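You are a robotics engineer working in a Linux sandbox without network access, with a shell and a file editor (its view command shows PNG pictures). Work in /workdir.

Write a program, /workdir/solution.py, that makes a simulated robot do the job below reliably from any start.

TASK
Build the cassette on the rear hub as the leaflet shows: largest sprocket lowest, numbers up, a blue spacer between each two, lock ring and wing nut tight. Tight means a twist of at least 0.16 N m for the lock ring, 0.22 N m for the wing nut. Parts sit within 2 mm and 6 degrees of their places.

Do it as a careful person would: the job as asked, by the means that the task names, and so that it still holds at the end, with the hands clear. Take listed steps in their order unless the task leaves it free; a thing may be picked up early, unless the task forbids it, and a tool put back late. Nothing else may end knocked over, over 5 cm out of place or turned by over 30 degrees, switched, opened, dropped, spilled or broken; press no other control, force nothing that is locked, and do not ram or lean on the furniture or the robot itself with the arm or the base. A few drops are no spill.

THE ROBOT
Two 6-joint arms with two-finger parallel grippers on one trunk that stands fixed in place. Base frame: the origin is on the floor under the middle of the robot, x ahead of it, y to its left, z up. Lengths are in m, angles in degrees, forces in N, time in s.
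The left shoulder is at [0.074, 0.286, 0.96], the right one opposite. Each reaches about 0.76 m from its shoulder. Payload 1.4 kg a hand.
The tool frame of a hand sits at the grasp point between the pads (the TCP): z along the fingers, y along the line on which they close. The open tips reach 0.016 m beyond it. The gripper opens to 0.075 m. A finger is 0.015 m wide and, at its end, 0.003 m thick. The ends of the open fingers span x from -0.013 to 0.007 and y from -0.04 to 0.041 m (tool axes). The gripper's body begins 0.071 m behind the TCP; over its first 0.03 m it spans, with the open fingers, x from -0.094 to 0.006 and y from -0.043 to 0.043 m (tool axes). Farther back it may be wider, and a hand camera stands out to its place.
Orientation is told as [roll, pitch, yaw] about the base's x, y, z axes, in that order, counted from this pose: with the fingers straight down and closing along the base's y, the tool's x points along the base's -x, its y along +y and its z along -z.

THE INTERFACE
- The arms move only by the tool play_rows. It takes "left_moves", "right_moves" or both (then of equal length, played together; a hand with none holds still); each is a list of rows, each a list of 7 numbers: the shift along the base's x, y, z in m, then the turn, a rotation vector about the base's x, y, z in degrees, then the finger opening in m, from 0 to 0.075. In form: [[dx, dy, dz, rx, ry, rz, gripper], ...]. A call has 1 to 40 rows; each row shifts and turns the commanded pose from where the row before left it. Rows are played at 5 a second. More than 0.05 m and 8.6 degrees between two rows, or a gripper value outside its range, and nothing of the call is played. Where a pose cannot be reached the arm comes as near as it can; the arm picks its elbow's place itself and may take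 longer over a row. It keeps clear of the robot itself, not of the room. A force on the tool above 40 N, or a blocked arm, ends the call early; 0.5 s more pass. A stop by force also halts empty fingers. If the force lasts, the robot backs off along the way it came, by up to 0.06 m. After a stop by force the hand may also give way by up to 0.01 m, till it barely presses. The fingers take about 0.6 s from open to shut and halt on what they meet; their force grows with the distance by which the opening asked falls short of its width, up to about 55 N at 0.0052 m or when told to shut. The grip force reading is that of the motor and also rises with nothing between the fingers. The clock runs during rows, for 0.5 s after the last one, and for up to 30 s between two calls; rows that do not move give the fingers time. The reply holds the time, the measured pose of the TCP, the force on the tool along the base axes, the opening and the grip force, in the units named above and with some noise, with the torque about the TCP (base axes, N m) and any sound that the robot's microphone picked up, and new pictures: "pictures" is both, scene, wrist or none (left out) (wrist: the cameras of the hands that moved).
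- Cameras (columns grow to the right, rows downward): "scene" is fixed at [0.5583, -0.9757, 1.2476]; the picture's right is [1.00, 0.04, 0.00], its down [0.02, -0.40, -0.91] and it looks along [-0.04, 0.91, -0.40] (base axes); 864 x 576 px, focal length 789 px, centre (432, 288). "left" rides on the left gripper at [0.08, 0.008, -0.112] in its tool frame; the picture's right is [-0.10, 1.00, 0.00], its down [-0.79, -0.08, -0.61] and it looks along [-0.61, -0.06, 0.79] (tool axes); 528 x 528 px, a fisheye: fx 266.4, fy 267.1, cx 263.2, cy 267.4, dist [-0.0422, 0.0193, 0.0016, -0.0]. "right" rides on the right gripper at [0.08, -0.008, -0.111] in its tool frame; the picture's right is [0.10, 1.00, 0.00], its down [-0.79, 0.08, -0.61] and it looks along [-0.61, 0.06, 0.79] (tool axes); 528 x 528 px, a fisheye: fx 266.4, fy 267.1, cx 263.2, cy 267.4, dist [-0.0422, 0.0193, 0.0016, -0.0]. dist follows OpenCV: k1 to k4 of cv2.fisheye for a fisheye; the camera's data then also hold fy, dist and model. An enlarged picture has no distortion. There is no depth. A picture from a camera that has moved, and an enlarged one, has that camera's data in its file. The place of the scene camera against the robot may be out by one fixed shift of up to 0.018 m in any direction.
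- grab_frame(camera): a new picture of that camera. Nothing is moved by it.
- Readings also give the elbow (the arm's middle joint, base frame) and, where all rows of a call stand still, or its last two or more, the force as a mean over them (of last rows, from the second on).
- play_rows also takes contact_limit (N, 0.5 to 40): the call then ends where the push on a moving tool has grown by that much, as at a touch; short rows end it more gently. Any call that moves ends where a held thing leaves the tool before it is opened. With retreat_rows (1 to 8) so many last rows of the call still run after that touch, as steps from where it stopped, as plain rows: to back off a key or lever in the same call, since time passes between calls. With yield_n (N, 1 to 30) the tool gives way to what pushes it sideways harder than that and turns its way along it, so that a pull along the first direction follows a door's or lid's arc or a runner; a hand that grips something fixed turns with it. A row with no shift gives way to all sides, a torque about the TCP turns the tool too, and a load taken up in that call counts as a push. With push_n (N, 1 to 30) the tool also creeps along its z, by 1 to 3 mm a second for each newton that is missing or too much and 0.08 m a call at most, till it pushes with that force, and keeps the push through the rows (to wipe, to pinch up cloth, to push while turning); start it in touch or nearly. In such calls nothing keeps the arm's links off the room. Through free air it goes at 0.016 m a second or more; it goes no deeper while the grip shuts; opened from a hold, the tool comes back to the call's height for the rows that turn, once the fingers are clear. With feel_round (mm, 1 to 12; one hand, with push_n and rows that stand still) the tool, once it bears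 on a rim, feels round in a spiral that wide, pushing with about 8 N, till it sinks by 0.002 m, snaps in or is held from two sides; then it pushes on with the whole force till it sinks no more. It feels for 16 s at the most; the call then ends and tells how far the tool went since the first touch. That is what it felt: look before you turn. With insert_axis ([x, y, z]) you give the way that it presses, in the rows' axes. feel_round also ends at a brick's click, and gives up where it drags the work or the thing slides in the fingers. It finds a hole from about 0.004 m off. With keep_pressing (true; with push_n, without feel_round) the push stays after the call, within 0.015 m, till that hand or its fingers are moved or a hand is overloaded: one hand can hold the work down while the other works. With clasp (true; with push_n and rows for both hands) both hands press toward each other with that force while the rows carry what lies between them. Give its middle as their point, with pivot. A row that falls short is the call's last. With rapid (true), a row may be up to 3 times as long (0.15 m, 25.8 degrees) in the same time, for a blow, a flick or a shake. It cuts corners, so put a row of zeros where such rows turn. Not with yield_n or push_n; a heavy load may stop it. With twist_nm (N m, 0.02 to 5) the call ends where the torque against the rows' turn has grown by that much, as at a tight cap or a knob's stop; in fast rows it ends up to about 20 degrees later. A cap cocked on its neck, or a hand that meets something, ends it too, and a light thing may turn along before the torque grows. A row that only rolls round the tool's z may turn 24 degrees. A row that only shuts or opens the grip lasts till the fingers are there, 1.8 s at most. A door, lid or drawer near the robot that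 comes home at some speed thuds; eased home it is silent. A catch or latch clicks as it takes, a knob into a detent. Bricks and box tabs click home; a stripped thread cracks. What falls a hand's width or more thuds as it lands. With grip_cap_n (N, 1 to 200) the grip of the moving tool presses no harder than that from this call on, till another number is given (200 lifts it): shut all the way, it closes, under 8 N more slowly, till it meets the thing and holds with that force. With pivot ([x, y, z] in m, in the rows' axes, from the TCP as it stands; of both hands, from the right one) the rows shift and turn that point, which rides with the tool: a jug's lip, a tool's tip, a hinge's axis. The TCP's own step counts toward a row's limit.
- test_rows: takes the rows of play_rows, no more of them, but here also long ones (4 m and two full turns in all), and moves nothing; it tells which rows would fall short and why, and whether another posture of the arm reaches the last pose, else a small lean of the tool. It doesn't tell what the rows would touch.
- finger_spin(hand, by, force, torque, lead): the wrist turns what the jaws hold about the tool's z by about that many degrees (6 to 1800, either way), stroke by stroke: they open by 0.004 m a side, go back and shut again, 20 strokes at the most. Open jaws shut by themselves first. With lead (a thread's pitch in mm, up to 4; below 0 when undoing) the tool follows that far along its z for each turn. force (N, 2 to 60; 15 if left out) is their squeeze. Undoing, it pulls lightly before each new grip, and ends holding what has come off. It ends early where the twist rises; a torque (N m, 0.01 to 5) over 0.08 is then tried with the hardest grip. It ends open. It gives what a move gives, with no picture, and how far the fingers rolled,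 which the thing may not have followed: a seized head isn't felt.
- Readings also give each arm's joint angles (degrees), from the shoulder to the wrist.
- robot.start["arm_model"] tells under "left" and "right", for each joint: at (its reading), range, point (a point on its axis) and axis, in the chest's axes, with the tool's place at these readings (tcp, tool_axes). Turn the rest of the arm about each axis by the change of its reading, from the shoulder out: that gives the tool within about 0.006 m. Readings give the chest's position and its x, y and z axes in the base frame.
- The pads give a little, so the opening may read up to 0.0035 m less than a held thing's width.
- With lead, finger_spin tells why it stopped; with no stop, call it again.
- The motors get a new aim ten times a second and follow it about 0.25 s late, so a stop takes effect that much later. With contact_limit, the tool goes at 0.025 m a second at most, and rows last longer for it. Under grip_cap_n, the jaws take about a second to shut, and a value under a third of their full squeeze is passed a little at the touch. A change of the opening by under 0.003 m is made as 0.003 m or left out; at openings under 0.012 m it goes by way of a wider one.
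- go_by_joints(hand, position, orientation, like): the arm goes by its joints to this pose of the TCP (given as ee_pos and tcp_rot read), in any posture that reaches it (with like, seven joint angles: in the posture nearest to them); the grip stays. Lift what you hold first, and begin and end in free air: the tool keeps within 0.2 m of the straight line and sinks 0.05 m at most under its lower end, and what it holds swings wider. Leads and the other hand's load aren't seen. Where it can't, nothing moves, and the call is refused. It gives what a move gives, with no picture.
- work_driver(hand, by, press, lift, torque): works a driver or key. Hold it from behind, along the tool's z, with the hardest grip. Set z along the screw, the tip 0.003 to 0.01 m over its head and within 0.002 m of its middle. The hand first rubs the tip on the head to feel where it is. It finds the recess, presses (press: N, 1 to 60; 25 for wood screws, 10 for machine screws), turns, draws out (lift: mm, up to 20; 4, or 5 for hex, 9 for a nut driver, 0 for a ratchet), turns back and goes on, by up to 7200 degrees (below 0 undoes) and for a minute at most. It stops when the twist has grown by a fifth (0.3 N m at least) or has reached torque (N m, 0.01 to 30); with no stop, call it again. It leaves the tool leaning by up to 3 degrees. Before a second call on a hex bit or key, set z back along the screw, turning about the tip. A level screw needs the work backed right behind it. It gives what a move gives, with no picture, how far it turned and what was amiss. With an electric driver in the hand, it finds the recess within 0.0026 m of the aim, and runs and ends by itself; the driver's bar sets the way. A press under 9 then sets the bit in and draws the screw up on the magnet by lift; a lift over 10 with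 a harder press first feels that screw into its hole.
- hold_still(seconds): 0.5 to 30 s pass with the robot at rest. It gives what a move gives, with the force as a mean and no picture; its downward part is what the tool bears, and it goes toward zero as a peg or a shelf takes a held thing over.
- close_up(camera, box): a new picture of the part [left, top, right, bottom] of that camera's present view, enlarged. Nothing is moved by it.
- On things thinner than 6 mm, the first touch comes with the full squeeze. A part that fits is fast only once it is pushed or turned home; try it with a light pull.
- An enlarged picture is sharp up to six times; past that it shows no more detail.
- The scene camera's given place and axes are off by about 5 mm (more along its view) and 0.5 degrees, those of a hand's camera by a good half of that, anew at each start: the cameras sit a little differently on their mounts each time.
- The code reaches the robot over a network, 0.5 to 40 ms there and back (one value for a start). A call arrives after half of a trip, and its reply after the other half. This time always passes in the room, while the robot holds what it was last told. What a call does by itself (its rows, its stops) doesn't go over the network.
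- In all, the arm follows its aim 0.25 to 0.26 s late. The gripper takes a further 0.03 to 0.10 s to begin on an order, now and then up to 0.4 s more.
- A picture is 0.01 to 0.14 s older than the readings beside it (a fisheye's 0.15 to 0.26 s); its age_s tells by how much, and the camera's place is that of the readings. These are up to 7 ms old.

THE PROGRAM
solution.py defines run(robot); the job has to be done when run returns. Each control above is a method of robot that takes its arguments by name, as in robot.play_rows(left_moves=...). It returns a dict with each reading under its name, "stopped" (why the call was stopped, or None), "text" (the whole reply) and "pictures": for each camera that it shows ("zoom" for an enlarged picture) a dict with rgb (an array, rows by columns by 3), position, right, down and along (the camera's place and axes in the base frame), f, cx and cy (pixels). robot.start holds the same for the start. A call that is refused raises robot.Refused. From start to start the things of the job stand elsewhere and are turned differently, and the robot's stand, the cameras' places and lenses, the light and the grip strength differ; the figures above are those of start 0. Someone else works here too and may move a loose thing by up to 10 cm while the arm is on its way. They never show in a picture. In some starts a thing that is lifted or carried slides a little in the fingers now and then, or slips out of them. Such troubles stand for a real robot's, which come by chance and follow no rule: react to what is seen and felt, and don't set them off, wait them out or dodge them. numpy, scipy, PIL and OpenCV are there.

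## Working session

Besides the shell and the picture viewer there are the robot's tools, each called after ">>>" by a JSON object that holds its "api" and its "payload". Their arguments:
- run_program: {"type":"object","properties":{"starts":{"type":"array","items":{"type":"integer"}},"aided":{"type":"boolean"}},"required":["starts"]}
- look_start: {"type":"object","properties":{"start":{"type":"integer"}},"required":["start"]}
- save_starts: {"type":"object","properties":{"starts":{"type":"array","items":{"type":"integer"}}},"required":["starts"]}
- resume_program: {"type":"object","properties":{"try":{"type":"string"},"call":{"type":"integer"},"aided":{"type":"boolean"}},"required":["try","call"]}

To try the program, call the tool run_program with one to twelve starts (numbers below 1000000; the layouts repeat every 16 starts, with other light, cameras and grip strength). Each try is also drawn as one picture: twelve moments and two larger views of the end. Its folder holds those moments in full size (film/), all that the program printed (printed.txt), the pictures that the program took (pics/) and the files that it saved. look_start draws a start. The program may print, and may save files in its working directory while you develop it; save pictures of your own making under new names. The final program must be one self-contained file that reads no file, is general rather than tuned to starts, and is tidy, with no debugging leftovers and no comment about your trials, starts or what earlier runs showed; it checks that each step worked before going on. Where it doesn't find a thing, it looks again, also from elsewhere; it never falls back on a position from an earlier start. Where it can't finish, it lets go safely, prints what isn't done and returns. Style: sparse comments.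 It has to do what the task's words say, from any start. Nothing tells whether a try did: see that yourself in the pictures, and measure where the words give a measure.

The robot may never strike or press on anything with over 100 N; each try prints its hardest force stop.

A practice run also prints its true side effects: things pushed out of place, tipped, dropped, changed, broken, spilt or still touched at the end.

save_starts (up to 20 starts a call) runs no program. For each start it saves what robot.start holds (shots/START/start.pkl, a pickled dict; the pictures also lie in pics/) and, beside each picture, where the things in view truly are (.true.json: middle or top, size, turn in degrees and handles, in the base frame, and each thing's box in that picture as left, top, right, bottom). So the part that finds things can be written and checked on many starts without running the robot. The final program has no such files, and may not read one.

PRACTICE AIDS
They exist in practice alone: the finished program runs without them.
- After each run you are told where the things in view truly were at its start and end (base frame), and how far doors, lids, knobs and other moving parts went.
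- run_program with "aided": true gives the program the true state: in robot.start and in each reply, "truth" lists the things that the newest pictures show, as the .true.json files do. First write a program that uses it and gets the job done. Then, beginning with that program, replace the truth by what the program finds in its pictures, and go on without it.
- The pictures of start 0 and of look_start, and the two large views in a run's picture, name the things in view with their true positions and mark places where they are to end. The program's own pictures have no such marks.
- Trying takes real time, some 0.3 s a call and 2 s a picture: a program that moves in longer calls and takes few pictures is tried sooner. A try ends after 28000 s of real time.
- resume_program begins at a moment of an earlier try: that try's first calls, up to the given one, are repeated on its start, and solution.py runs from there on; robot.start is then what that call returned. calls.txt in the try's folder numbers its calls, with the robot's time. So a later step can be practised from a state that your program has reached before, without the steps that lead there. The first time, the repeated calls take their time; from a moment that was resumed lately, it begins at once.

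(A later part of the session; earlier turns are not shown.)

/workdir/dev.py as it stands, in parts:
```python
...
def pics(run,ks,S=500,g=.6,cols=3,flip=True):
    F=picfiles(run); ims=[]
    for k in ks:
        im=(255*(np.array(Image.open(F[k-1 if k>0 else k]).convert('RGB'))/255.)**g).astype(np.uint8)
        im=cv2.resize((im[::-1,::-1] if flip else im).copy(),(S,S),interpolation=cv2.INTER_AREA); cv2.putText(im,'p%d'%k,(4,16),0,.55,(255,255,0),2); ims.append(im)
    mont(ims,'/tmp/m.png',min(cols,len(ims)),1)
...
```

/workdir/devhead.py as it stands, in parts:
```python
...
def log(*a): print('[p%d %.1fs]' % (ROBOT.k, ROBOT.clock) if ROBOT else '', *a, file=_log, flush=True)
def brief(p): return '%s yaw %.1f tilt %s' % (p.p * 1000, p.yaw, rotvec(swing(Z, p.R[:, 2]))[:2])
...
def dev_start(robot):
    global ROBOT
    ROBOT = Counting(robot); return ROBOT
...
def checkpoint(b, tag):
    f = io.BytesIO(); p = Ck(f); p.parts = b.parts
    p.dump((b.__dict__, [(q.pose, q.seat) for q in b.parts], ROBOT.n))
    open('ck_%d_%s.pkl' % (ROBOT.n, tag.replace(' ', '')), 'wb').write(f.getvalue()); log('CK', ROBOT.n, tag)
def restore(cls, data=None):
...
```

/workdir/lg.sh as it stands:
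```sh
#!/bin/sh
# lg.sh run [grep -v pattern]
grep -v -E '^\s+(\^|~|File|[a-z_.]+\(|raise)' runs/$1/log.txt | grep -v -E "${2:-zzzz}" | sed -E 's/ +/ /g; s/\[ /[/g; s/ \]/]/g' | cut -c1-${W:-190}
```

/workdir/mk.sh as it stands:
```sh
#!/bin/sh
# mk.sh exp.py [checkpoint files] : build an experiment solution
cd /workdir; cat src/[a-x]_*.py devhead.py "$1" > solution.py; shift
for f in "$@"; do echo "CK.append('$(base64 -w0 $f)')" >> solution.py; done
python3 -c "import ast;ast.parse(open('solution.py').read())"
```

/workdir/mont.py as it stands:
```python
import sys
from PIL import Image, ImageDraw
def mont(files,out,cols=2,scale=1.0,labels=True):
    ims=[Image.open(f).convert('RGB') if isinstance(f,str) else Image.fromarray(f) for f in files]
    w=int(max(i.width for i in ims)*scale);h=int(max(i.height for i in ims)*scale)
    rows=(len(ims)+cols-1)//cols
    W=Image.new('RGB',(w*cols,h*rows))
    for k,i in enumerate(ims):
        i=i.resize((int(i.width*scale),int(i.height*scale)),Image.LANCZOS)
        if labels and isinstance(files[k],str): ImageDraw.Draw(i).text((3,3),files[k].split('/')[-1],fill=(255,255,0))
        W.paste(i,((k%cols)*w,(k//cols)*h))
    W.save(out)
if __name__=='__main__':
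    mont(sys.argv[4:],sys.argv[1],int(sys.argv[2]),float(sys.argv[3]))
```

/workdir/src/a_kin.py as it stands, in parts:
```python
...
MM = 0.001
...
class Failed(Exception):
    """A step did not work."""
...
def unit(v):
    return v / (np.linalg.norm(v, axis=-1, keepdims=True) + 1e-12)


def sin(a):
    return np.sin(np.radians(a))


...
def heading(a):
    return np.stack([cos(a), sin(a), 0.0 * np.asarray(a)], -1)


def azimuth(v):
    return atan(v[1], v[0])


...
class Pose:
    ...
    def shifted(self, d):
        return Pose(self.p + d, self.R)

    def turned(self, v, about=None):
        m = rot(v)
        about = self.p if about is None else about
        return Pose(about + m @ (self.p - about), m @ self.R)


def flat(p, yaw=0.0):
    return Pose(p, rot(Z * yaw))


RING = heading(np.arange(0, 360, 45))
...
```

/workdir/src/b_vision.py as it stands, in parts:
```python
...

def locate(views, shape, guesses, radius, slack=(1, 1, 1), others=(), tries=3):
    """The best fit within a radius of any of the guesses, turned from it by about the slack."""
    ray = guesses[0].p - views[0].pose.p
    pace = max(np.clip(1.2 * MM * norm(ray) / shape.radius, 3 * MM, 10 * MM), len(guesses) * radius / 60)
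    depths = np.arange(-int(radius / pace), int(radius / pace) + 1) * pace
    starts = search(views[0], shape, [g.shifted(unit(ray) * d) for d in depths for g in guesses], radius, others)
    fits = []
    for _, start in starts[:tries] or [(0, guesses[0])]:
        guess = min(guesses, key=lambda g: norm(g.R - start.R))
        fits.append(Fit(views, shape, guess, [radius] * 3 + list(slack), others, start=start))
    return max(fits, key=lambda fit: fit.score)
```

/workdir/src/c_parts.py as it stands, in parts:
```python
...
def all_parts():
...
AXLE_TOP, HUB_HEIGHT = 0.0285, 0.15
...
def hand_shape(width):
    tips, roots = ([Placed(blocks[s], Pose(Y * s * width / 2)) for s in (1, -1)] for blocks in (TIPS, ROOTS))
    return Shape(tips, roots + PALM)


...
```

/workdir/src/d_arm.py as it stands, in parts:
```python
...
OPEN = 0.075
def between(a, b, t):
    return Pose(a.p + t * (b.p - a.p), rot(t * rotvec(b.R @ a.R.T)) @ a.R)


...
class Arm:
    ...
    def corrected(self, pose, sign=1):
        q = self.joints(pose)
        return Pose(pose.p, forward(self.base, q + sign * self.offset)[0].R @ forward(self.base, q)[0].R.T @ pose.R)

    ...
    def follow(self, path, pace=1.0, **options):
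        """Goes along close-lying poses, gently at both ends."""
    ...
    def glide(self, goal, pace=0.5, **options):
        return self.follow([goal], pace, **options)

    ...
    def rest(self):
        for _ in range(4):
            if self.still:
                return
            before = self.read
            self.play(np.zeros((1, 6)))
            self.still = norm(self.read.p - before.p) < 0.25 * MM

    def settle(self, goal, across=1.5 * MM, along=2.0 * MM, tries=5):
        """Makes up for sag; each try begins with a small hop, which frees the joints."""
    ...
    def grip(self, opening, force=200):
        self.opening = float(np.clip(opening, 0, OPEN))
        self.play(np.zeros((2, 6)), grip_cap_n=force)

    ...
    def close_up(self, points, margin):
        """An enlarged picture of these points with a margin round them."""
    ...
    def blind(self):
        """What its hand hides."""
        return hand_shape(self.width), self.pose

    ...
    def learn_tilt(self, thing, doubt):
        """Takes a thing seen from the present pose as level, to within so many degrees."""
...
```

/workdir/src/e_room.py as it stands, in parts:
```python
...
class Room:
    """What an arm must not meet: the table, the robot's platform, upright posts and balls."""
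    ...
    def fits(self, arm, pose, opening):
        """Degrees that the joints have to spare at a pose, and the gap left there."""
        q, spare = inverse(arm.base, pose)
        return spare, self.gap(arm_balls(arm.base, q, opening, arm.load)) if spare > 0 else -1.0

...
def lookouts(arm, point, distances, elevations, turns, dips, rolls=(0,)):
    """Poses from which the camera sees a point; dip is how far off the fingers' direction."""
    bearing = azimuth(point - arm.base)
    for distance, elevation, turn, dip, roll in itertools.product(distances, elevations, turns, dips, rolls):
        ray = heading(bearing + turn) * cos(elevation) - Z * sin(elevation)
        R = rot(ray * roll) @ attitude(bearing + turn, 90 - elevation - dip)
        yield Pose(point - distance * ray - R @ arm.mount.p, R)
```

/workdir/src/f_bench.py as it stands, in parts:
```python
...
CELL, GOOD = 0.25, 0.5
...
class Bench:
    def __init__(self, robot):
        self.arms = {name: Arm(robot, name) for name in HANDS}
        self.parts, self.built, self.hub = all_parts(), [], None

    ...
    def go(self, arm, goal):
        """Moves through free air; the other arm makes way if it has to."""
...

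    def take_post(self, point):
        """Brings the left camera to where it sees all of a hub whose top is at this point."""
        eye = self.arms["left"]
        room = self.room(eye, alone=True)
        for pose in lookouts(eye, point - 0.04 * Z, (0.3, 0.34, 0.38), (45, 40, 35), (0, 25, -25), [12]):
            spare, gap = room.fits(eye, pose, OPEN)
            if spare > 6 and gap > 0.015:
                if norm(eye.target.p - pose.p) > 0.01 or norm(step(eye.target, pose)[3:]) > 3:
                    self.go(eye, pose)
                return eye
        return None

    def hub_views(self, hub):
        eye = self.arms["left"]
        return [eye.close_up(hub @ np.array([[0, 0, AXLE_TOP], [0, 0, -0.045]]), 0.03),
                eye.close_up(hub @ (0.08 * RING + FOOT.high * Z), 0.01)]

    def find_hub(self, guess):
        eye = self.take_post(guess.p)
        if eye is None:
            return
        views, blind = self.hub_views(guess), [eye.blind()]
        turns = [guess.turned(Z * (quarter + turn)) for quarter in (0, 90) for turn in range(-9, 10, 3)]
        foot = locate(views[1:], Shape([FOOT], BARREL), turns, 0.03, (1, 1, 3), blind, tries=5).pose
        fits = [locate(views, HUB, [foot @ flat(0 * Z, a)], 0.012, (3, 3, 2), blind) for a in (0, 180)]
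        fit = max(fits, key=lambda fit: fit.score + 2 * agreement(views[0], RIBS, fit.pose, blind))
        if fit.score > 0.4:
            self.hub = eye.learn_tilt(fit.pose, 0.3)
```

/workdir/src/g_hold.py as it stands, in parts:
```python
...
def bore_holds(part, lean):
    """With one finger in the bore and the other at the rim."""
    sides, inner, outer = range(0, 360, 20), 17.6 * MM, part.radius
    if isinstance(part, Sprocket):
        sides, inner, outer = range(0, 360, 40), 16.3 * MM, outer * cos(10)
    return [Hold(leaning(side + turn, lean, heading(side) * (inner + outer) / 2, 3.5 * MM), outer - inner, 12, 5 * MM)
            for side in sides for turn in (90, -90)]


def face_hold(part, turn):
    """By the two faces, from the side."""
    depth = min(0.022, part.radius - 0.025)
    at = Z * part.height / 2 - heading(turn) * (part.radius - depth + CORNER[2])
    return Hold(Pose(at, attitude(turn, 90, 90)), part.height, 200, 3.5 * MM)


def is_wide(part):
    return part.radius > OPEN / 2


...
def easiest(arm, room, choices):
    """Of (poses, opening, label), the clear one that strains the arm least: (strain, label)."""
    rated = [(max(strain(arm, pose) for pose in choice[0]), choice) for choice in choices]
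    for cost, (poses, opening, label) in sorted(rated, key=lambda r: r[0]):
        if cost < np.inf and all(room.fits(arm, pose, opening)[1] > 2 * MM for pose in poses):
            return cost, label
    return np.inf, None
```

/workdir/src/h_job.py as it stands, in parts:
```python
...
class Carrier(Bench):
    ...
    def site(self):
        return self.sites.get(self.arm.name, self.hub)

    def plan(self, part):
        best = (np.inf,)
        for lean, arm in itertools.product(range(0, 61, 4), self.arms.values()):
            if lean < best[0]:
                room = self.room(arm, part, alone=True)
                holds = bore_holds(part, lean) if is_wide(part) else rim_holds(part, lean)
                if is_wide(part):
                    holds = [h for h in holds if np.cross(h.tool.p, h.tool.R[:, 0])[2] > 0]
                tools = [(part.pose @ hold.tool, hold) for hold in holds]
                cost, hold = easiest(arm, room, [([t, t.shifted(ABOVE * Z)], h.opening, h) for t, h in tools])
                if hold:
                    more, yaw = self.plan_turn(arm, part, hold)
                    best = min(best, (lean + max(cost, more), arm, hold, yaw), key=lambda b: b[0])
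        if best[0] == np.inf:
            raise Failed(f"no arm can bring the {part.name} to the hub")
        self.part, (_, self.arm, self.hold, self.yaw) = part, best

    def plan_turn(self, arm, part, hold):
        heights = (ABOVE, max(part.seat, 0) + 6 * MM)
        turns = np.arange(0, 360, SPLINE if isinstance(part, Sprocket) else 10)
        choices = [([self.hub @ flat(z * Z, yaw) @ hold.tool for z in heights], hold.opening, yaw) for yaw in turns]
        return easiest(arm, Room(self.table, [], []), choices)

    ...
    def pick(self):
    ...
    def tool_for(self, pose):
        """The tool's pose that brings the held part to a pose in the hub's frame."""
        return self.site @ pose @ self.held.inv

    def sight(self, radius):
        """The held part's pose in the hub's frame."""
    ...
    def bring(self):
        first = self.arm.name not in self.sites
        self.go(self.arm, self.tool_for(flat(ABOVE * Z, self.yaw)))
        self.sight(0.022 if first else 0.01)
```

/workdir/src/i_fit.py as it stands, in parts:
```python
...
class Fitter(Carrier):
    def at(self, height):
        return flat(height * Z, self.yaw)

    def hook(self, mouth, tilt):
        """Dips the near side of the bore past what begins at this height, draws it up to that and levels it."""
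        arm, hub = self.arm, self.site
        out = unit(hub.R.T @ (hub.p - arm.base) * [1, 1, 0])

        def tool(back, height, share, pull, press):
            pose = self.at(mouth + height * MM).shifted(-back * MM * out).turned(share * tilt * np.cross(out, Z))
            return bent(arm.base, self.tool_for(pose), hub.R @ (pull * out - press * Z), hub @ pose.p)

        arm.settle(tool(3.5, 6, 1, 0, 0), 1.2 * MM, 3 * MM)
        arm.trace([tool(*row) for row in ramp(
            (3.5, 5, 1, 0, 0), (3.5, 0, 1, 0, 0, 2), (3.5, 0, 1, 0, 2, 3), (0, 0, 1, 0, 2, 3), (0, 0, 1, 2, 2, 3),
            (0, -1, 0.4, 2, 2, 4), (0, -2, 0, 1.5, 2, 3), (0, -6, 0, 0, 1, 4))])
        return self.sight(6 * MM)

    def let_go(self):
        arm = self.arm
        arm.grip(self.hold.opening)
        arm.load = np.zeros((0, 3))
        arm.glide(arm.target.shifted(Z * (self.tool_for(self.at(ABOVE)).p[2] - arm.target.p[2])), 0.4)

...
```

View /tmp/m.png

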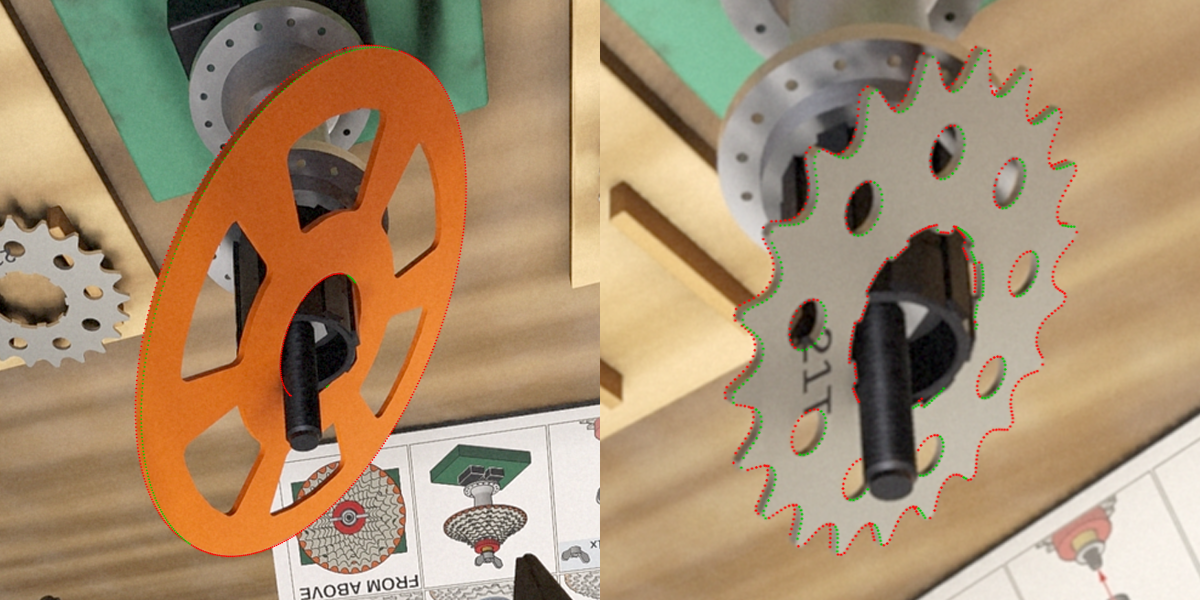

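```bash
cd /workdir && python3 - <<'E'
s=open('/workdir/src/b_vision.py').read()
s=s.replace('''def locate(views, shape, guesses, radius, slack=(1, 1, 1), others=(), tries=3):
    """The best fit within a radius of any of the guesses, turned from it by about the slack."""''','''def locate(views, shape, guesses, radius, slack=(1, 1, 1), others=(), tries=3, rise=None):
    """The best fit within a radius of any of the guesses, turned from it by about the slack, raised by about the rise."""''')
s=s.replace("[radius] * 3 + list(slack)","[radius, radius, rise or radius, *slack]")
open('/workdir/src/b_vision.py','w').write(s)

s=open('/workdir/src/f_bench.py').read()
i=s.index('    def take_post('); j=s.index('    def hub_views(')
s=s[:i]+'''    def choose_post(self, point):
        """A pose from which the left camera sees all of a hub whose top is at this point."""
        eye = self.arms["left"]
        room = self.room(eye, alone=True)
        for pose in lookouts(eye, point - 0.04 * Z, (0.3, 0.34, 0.38), (45, 40, 35), (-20, 0, 25), [12]):
            spare, gap = room.fits(eye, pose, OPEN)
            if spare > 6 and gap > 0.015:
                return pose
        return None

'''+s[j:]
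s=s.replace('''        eye = self.take_post(guess.p)
        if eye is None:
            return
''','''        eye, post = self.arms["left"], self.choose_post(guess.p)
        if post is None:
            return
        self.go(eye, post)
''')
s=s.replace('''            self.hub = eye.learn_tilt(fit.pose, 0.3)
''','''            self.post, self.hub_by_readings = eye.aim, eye.read @ eye.pose.inv @ fit.pose
            self.hub = eye.learn_tilt(fit.pose, 0.3)
''')
s=s.replace("self.parts, self.built, self.hub = all_parts(), [], None","self.parts, self.built = all_parts(), []\n        self.hub = self.post = self.hub_by_readings = None")
open('/workdir/src/f_bench.py','w').write(s)

s=open('/workdir/src/g_hold.py').read()
s=s.replace("3.5 * MM), outer - inner, 12, 5 * MM)","4.5 * MM), outer - inner, 25, 5 * MM)").replace("part.height, 200, 3.5 * MM)","part.height, 200, 5.5 * MM)")
open('/workdir/src/g_hold.py','w').write(s)
s=open('/workdir/src/h_job.py').read()
s=s.replace("itertools.product(range(0, 61, 4), self.arms.values())","itertools.product(range(28 if is_wide(part) else 20, 61, 4), self.arms.values())")
s=s.replace("0.022 if first","0.03 if first")
open('/workdir/src/h_job.py','w').write(s)
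s=open('/workdir/src/i_fit.py').read()
s=s.replace('''    def hook(self, mouth, tilt):
        """Dips the near side of the bore past what begins at this height, draws it up to that and levels it."""
        arm, hub = self.arm, self.site
        out = unit(hub.R.T @ (hub.p - arm.base) * [1, 1, 0])
''','''    def hook(self, mouth, tilt, out):
        """Dips one side of the bore past what begins at this height, draws it out against that and levels it."""
        arm, hub = self.arm, self.site
''').replace("        return self.sight(6 * MM)\n","")
open('/workdir/src/i_fit.py','w').write(s)
E
cat > src/j_wide.py <<'E'


# ---------------------------------------------------------------- plates wider than the jaws

def hanging(turn, yaw):
    """A plate that hangs on the axle, its low side toward a turn in the hub's frame."""
    return flat(6.3 * MM * heading(turn) - 5.7 * MM * Z, yaw).turned(47.5 * heading(turn + 90))


class Plater(Fitter):
    """A finger in its bore keeps a plate off the freehub, so it is hung there and taken again by its faces."""

    def plan_side(self):
        """The way that the right hand is to point, in the hub's frame."""
        arm, part = self.arms["right"], self.part
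        ahead = azimuth(self.hub.p - arm.base) - self.hub.yaw
        choices = [([self.hub @ pose @ face_hold(part, turn).tool for pose in (hanging(turn, 0), Pose())], 0.03, turn)
                   for turn in ahead + np.arange(-20, 51, 5)]
        turn = easiest(arm, Room(self.table, [], []), choices)[1]
        if turn is None:
            raise Failed("the right hand cannot lie level at the hub")
        return turn

    def hang(self):
        arm = self.arm
        goal = self.at(7.5 * MM).shifted(5.5 * MM * heading(self.plan_side()))
        arm.glide(self.tool_for(goal.shifted(8 * MM * Z)))
        self.sight(5 * MM)
        arm.settle(self.tool_for(goal))
        self.sight(4 * MM)
        self.let_go()

    def watch(self):
        eye = self.arms["left"]
        eye.grip(OPEN)
        self.go(eye, eye.corrected(self.post))
        eye.settle(eye.target, 3 * MM, 3 * MM)

    def observe(self, guesses, radius, slack):
        """The part's pose in the hub's frame as the left camera sees it from its post, or None."""
        eye, arm, part, stack = self.arms["left"], self.arms["right"], self.part, self.stack()
        arm.rest()
        eye.rest()
        hub = eye.pose @ eye.read.inv @ self.hub_by_readings
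        view = eye.close_up(hub.p, part.radius + 0.012)
        hands = [eye.blind(), (hand_shape(arm.width), hub @ self.sites.get("right", self.hub).inv @ arm.pose)]
        fit = locate([view], part.shape, [hub @ g for g in guesses], radius, slack, [*hands, (stack, hub)], tries=5)
        under = locate([view], stack, [hub], 4 * MM, (0.01, 0.01, 0.3), [*hands, (part.shape, fit.pose)], rise=0.002 * MM)
        log('  eye', '%.2f %.2f' % (fit.score, under.score), brief(under.pose.inv @ fit.pose), 'hub', brief(hub.inv @ under.pose), arm.force)
        return under.pose.inv @ fit.pose if fit.score > GOOD else None

    def follow_plate(self, radius):
        """Sees where the plate is in the right hand."""
        guess = self.site.inv @ self.arm.pose @ self.held
        found = self.observe([guess], radius, (3, 3, 3)) or self.observe(
            [guess.turned(tilt * axis) for axis in RING for tilt in (0, 3, 6)], 0.012, (4, 4, 5))
        if found is None:
            raise Failed(f"the {self.part.name} is not in the fingers")
        self.held = self.arm.pose.inv @ self.site @ found
        return found

    def take_by_faces(self, pose):
        arm = self.arm = self.arms["right"]
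        part, room = self.part, Room(self.table, [], [])
        holds = [face_hold(part, turn) for turn in range(0, 360, 5)]
        hold = self.hold = easiest(arm, room, [([self.site @ pose @ h.tool], 0.03, h) for h in holds
                                               if (pose @ h.tool).R[2, 2] < -0.6 * sin(pose.tilt)])[1]
        if hold is None:
            raise Failed(f"the {part.name} hangs out of reach")
        self.yaw = self.plan_turn(arm, part, hold)[1]

        def back(distance):
            return self.site @ pose @ hold.tool @ Pose(-distance * Z)

        part.pose = self.hub @ pose
        arm.grip(0.032)
        self.go(arm, back(0.075))
        for radius, distance in ((0.015 if "right" in self.sites else 0.03, 0.035), (6 * MM, 0)):
            view = arm.close_up(self.site @ np.array([[0, 0, AXLE_TOP], [0, 0, -0.045]]), 0.02 + radius)
            fit = locate([view], self.stack(), [self.site], radius, (2, 2, 2), [arm.blind(), (part.shape, self.site @ pose)], tries=5)
            log('  site', '%.2f' % fit.score, brief(self.site.inv @ fit.pose))
            if fit.score < 0.35:
                raise Failed("the hub is not where it was")
            self.sites["right"] = fit.pose
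            arm.settle(back(distance), 2.5 * MM, 3 * MM)
        arm.grip(0, hold.force)
        part.pose, self.held = None, arm.pose.inv @ self.site @ pose
        log('  w %.1f' % (arm.width * 1000))
        arm.load = self.held @ part.hull

    def slide_on(self):
        arm = self.arm
        pose = self.follow_plate(6 * MM)
        clear = flat(4 * MM * unit(pose.R[:, 2] * [1, 1, 0]) + 0.012 * Z, pose.yaw)
        arm.follow([self.tool_for(between(pose, clear, t)) for t in np.linspace(0, 1, 8)], 0.6)
        arm.settle(self.tool_for(clear), 2.5 * MM, 3 * MM)
        self.follow_plate(6 * MM)
        arm.follow([self.tool_for(between(clear, self.at(0.012), t)) for t in np.linspace(0, 1, 8)], 0.6)
        arm.settle(self.tool_for(self.at(0.012)), 2.5 * MM, 3 * MM)
        self.follow_plate(5 * MM)

    def draw_out(self):
        arm = self.arm
        arm.grip(self.hold.opening)
        arm.load = np.zeros((0, 3))
        arm.glide(arm.target @ Pose(-0.06 * Z), 0.3)
E
cat > exp/e19.py <<'E'
def run(robot):
    robot=dev_start(robot); b=restore(Plater)
    try:
        ks={.2:(0,1),.15:(1,3),0:(7,9)}[round(b.hub.p[1]*20)/20]
        b.find_hub(b.hub); log(brief(b.hub))
        for k in ks:
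            p=b.parts[k]; b.plan(p); arm=b.arm; log('=====',p.name,arm.name,'lean %.0f'%np.degrees(np.arccos(-b.hold.tool.R[2,2])),'yaw',b.yaw,'side',b.plan_side())
            b.pick(); b.bring(); b.hang(); b.watch()
            pose=b.observe([hanging(b.plan_side()+d,b.yaw) for d in range(-40,41,4)],7*MM,(3,3,5))
            b.take_by_faces(pose); arm=b.arm; b.slide_on(); checkpoint(b,'held')
            for i in range(4):
                b.hook(0,7,-unit((b.at(0)@b.hold.tool).R[:,2]*[1,1,0])); r=b.follow_plate(6*MM)
                if r.p[2]<-3*MM and r.tilt<4: break
                arm.settle(b.tool_for(b.at(.01)),2.5*MM,3*MM); b.follow_plate(6*MM)
            b.draw_out(); r=b.observe([b.at(z*MM) for z in range(-38,0,4)],5*MM,(3,3,3))
            p.pose=b.hub@r; b.built.append(p)
    except Exception: log(traceback.format_exc())
E
./mk.sh exp/e19.py runs/022_start0/ck_88* runs/022_start7/ck_84* runs/022_start2/ck_72*
```

```text
(no output)
```

>>> {"api": "resume_program", "payload": {"try": "022_start2", "call": 72}}

```text
start 2: the program ran to its end; ended at 140 s after 80 calls; force stops 0; side effects: none; picture: runs/035_start2/film.png
truly, at the start (base frame, m): rear hub middle [0.49, 0.2, 0.829], turned -90.0 degrees; spoke guard middle [0.584, 0.533, 0.762], turned -89.0 degrees; thirty-two tooth sprocket middle [0.587, 0.373, 0.762], turned -89.0 degrees; spacer middle [0.485, -0.011, 0.764], turned -90.0 degrees; twenty-eight tooth sprocket middle [0.425, 0.536, 0.762], turned -89.0 degrees; spacer middle [0.485, -0.091, 0.764], turned -90.0 degrees; twenty-four tooth sprocket middle [0.421, 0.37, 0.762], turned -89.0 degrees; spacer middle [0.385, 0.074, 0.764], turned -90.0 degrees; twenty-one tooth sprocket middle [0.568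, 0.063, 0.762], turned -90.0 degrees; spacer middle [0.41, 0.004, 0.764], turned -90.0 degrees; eighteen tooth sprocket middle [0.572, -0.167, 0.762], turned -90.0 degrees; spacer middle [0.418, -0.066, 0.764], turned -90.0 degrees; sixteen tooth sprocket middle [0.575, -0.055, 0.762], turned -90.0 degrees; spacer middle [0.405, -0.136, 0.764], turned -90.0 degrees; fourteen tooth sprocket middle [0.462, 0.073, 0.762], turned -90.0 degrees; spacer middle [0.338, 0.019, 0.764], turned -90.0 degrees
truly, at the end (base frame, m): rear hub middle [0.49, 0.2, 0.829], turned -90.0 degrees; spoke guard middle [0.49, 0.2, 0.858], turned -131.0 degrees; thirty-two tooth sprocket middle [0.587, 0.373, 0.762], turned -89.0 degrees; spacer middle [0.485, -0.011, 0.764], turned -90.0 degrees; twenty-eight tooth sprocket middle [0.425, 0.536, 0.762], turned -89.0 degrees; spacer middle [0.485, -0.091, 0.764], turned -90.0 degrees; twenty-four tooth sprocket middle [0.421, 0.37, 0.762], turned -89.0 degrees; spacer middle [0.385, 0.074, 0.764], turned -90.0 degrees; twenty-one tooth sprocket middle [0.568, 0.063, 0.762], turned -90.0 degrees; spacer middle [0.41, 0.004, 0.764], turned -90.0 degrees; eighteen tooth sprocket middle [0.572, -0.167, 0.762], turned -90.0 degrees; spacer middle [0.418, -0.066, 0.764], turned -90.0 degrees; sixteen tooth sprocket middle [0.575, -0.055, 0.762], turned -90.0 degrees; spacer middle [0.405, -0.136, 0.764], turned -90.0 degrees; fourteen tooth sprocket middle [0.462, 0.073, 0.762], turned -90.0 degrees; spacer middle [0.338, 0.019, 0.764], turned -90.0 degrees
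```

```bash
cd /workdir && W=190 ./lg.sh 035_start2
```

```text
[p3 43.9s] [492.47 199.47 882.47] yaw -90.8 tilt [-0.18 -0.09]
[p3 43.9s] ===== spoke guard left lean 32 yaw 30 side 144.87241425275388
[p5 55.8s] close 0.95 [0.07 0.09 -0.22] yaw 0.0 tilt [-0.12 -0.02]
[p5 58.7s] settle 0 [0.28 -3.32 -3.25 -0.61 -0.18 -0.14]
[p5 60.6s] settle 1 [-1.22 -3.02 -1.95 -0.55 0.34 -0.08]
[p5 62.5s] settle 2 [0.38 -0.52 1.35 0.03 -0.06 -0.03]
[p5 64.4s] settle 3 [2.58 1.08 4.55 0.14 -0.39 -0.03]
[p5 66.3s] settle 4 [2.48 0.58 1.35 0.3 -0.66 0.02]
[p5 68.2s] settle 5 [0.18 0.08 2.15 0.01 0.07 0.02]
[p5 70.2s] settle 6 [0.98 0.18 1.25 0.25 -0.26 0.07]
[p5 72.1s] settle 7 [0.68 0.58 0.85 0.12 -0.26 0.22]
[p6 76.1s] held 0.93 [0.07 1.43 -0.23] yaw -0.1 tilt [-0.2 0.13] w 49.7 corner [-35.23 23.89 -5.12]
[p7 80.2s] own 0.93 0.84 [-1.03 0.59 43.72] yaw 30.7 tilt [0.09 -0.46] slip [0.33 -0.34 -0.13] site [0.66 -0.29 0.7] [2.1 0. 0.6]
[p8 82.8s] own 0.92 0.87 [-0.91 2.63 17.98] yaw 30.4 tilt [0.02 -0.11] slip [-0.1 -0.4 0.16] site [-1.92 0.34 -0.05] [0.3 -0.7 0.5]
[p8 85.8s] settle 0 [-0.59 -1.25 -0.55 0.03 0.08 0.23]
[p9 86.5s] own 0.91 0.77 [-6.27 3.54 7.81] yaw 29.8 tilt [0.07 -0.13] slip [0.46 -0.23 -0.11] site [1.04 0.07 0.16] [0.7 0.7 1.]
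[p10 93.1s] eye 0.96 0.77 [-4.97 2.55 -7.45] yaw 29.9 tilt [-16.36 -46.58] hub [0.13 0.3 0.] yaw 0.0 tilt [0. 0.] [-1.8 -1.1 -1.1]
[p11 100.2s] site 0.68 [-9.74 -4.87 18.63] yaw 0.4 tilt [0.2 0.74]
[p12 103.4s] site 0.72 [0.46 0.08 0.78] yaw 0.1 tilt [-0.04 0.07]
[p12 105.8s] w 1.3
[p13 106.5s] eye 0.94 0.78 [-4.78 2.92 -7.59] yaw 29.8 tilt [-16.78 -46.54] hub [0.11 0.15 0.] yaw -0.0 tilt [0. 0.] [-1.9 -1.7 -0.4]
[p13 112.5s] settle 0 [-0.09 0.29 -0.36 -0.28 -0.29 -0.23]
[p14 113.2s] eye 0.96 0.76 [-9.09 6.78 7.52] yaw 29.9 tilt [-0.17 0.03] hub [0.14 0.08 0.] yaw 0.0 tilt [-0. -0.] [-0.9 -1.2 1.1]
[p14 117.5s] settle 0 [0.91 0.23 0.65 -0.16 -0.6 -0.18]
[p15 118.2s] eye 0.94 0.78 [3.51 0.79 13.35] yaw 50.1 tilt [-0.73 0.43] hub [0.16 0.1 0.] yaw 0.1 tilt [-0. -0.] [-1.4 -0.5 1.]
[p15 118.2s] CK 138 held
[p15 121.7s] settle 0 [0.81 -1.39 -3.05 0.17 -0.06 -0.04]
[p15 123.6s] settle 1 [0.41 -1.29 -2.45 -0.01 0.03 -0.15]
[p15 125.6s] settle 2 [-1.39 -0.49 -1.25 -0.14 0.2 0.25]
[p15 127.5s] settle 3 [1.21 0.41 1.55 0.09 -0.24 -0.24]
[p15 129.4s] settle 4 [0.11 0.11 1.35 0.04 -0.33 0.16]
[p16 135.1s] eye 0.94 0.74 [0.82 1.13 -15.05] yaw 49.4 tilt [-0.31 -0.89] hub [0.13 0.1 0.] yaw -0.0 tilt [-0. 0.] [-1.9 -0.6 0.7]
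[p17 140.0s] eye 0.36 0.74 [1.92 2.55 -27.18] yaw 50.0 tilt [1.03 -2.49] hub [0.13 0.08 0.] yaw -0.0 tilt [-0. -0.] [1.3 0.6 -2.6]
[p17 140.0s] Traceback (most recent call last):
 p.pose=b.hub@r; b.built.append(p)
 return np.asarray(other) @ self.R.T + self.p
ValueError: matmul: Input operand 0 does not have enough dimensions (has 0, gufunc core with signature (n?,k),(k,m?)->(n?,m?) requires 1)
```

```bash
cd /workdir && cat > /tmp/f.py <<'E'
from dev import *
pics('runs/035_start2',(11,13,15,16,17),S=400)
E
python3 - < /tmp/f.py; tail -8 runs/035_start2/calls.txt
```

```text
145 134.4 s play_rows
146 135.1 s play_rows
147 135.1 s close_up
148 136.6 s play_rows
149 138.6 s play_rows
150 139.3 s play_rows
151 140.0 s play_rows
152 140.0 s close_up
```

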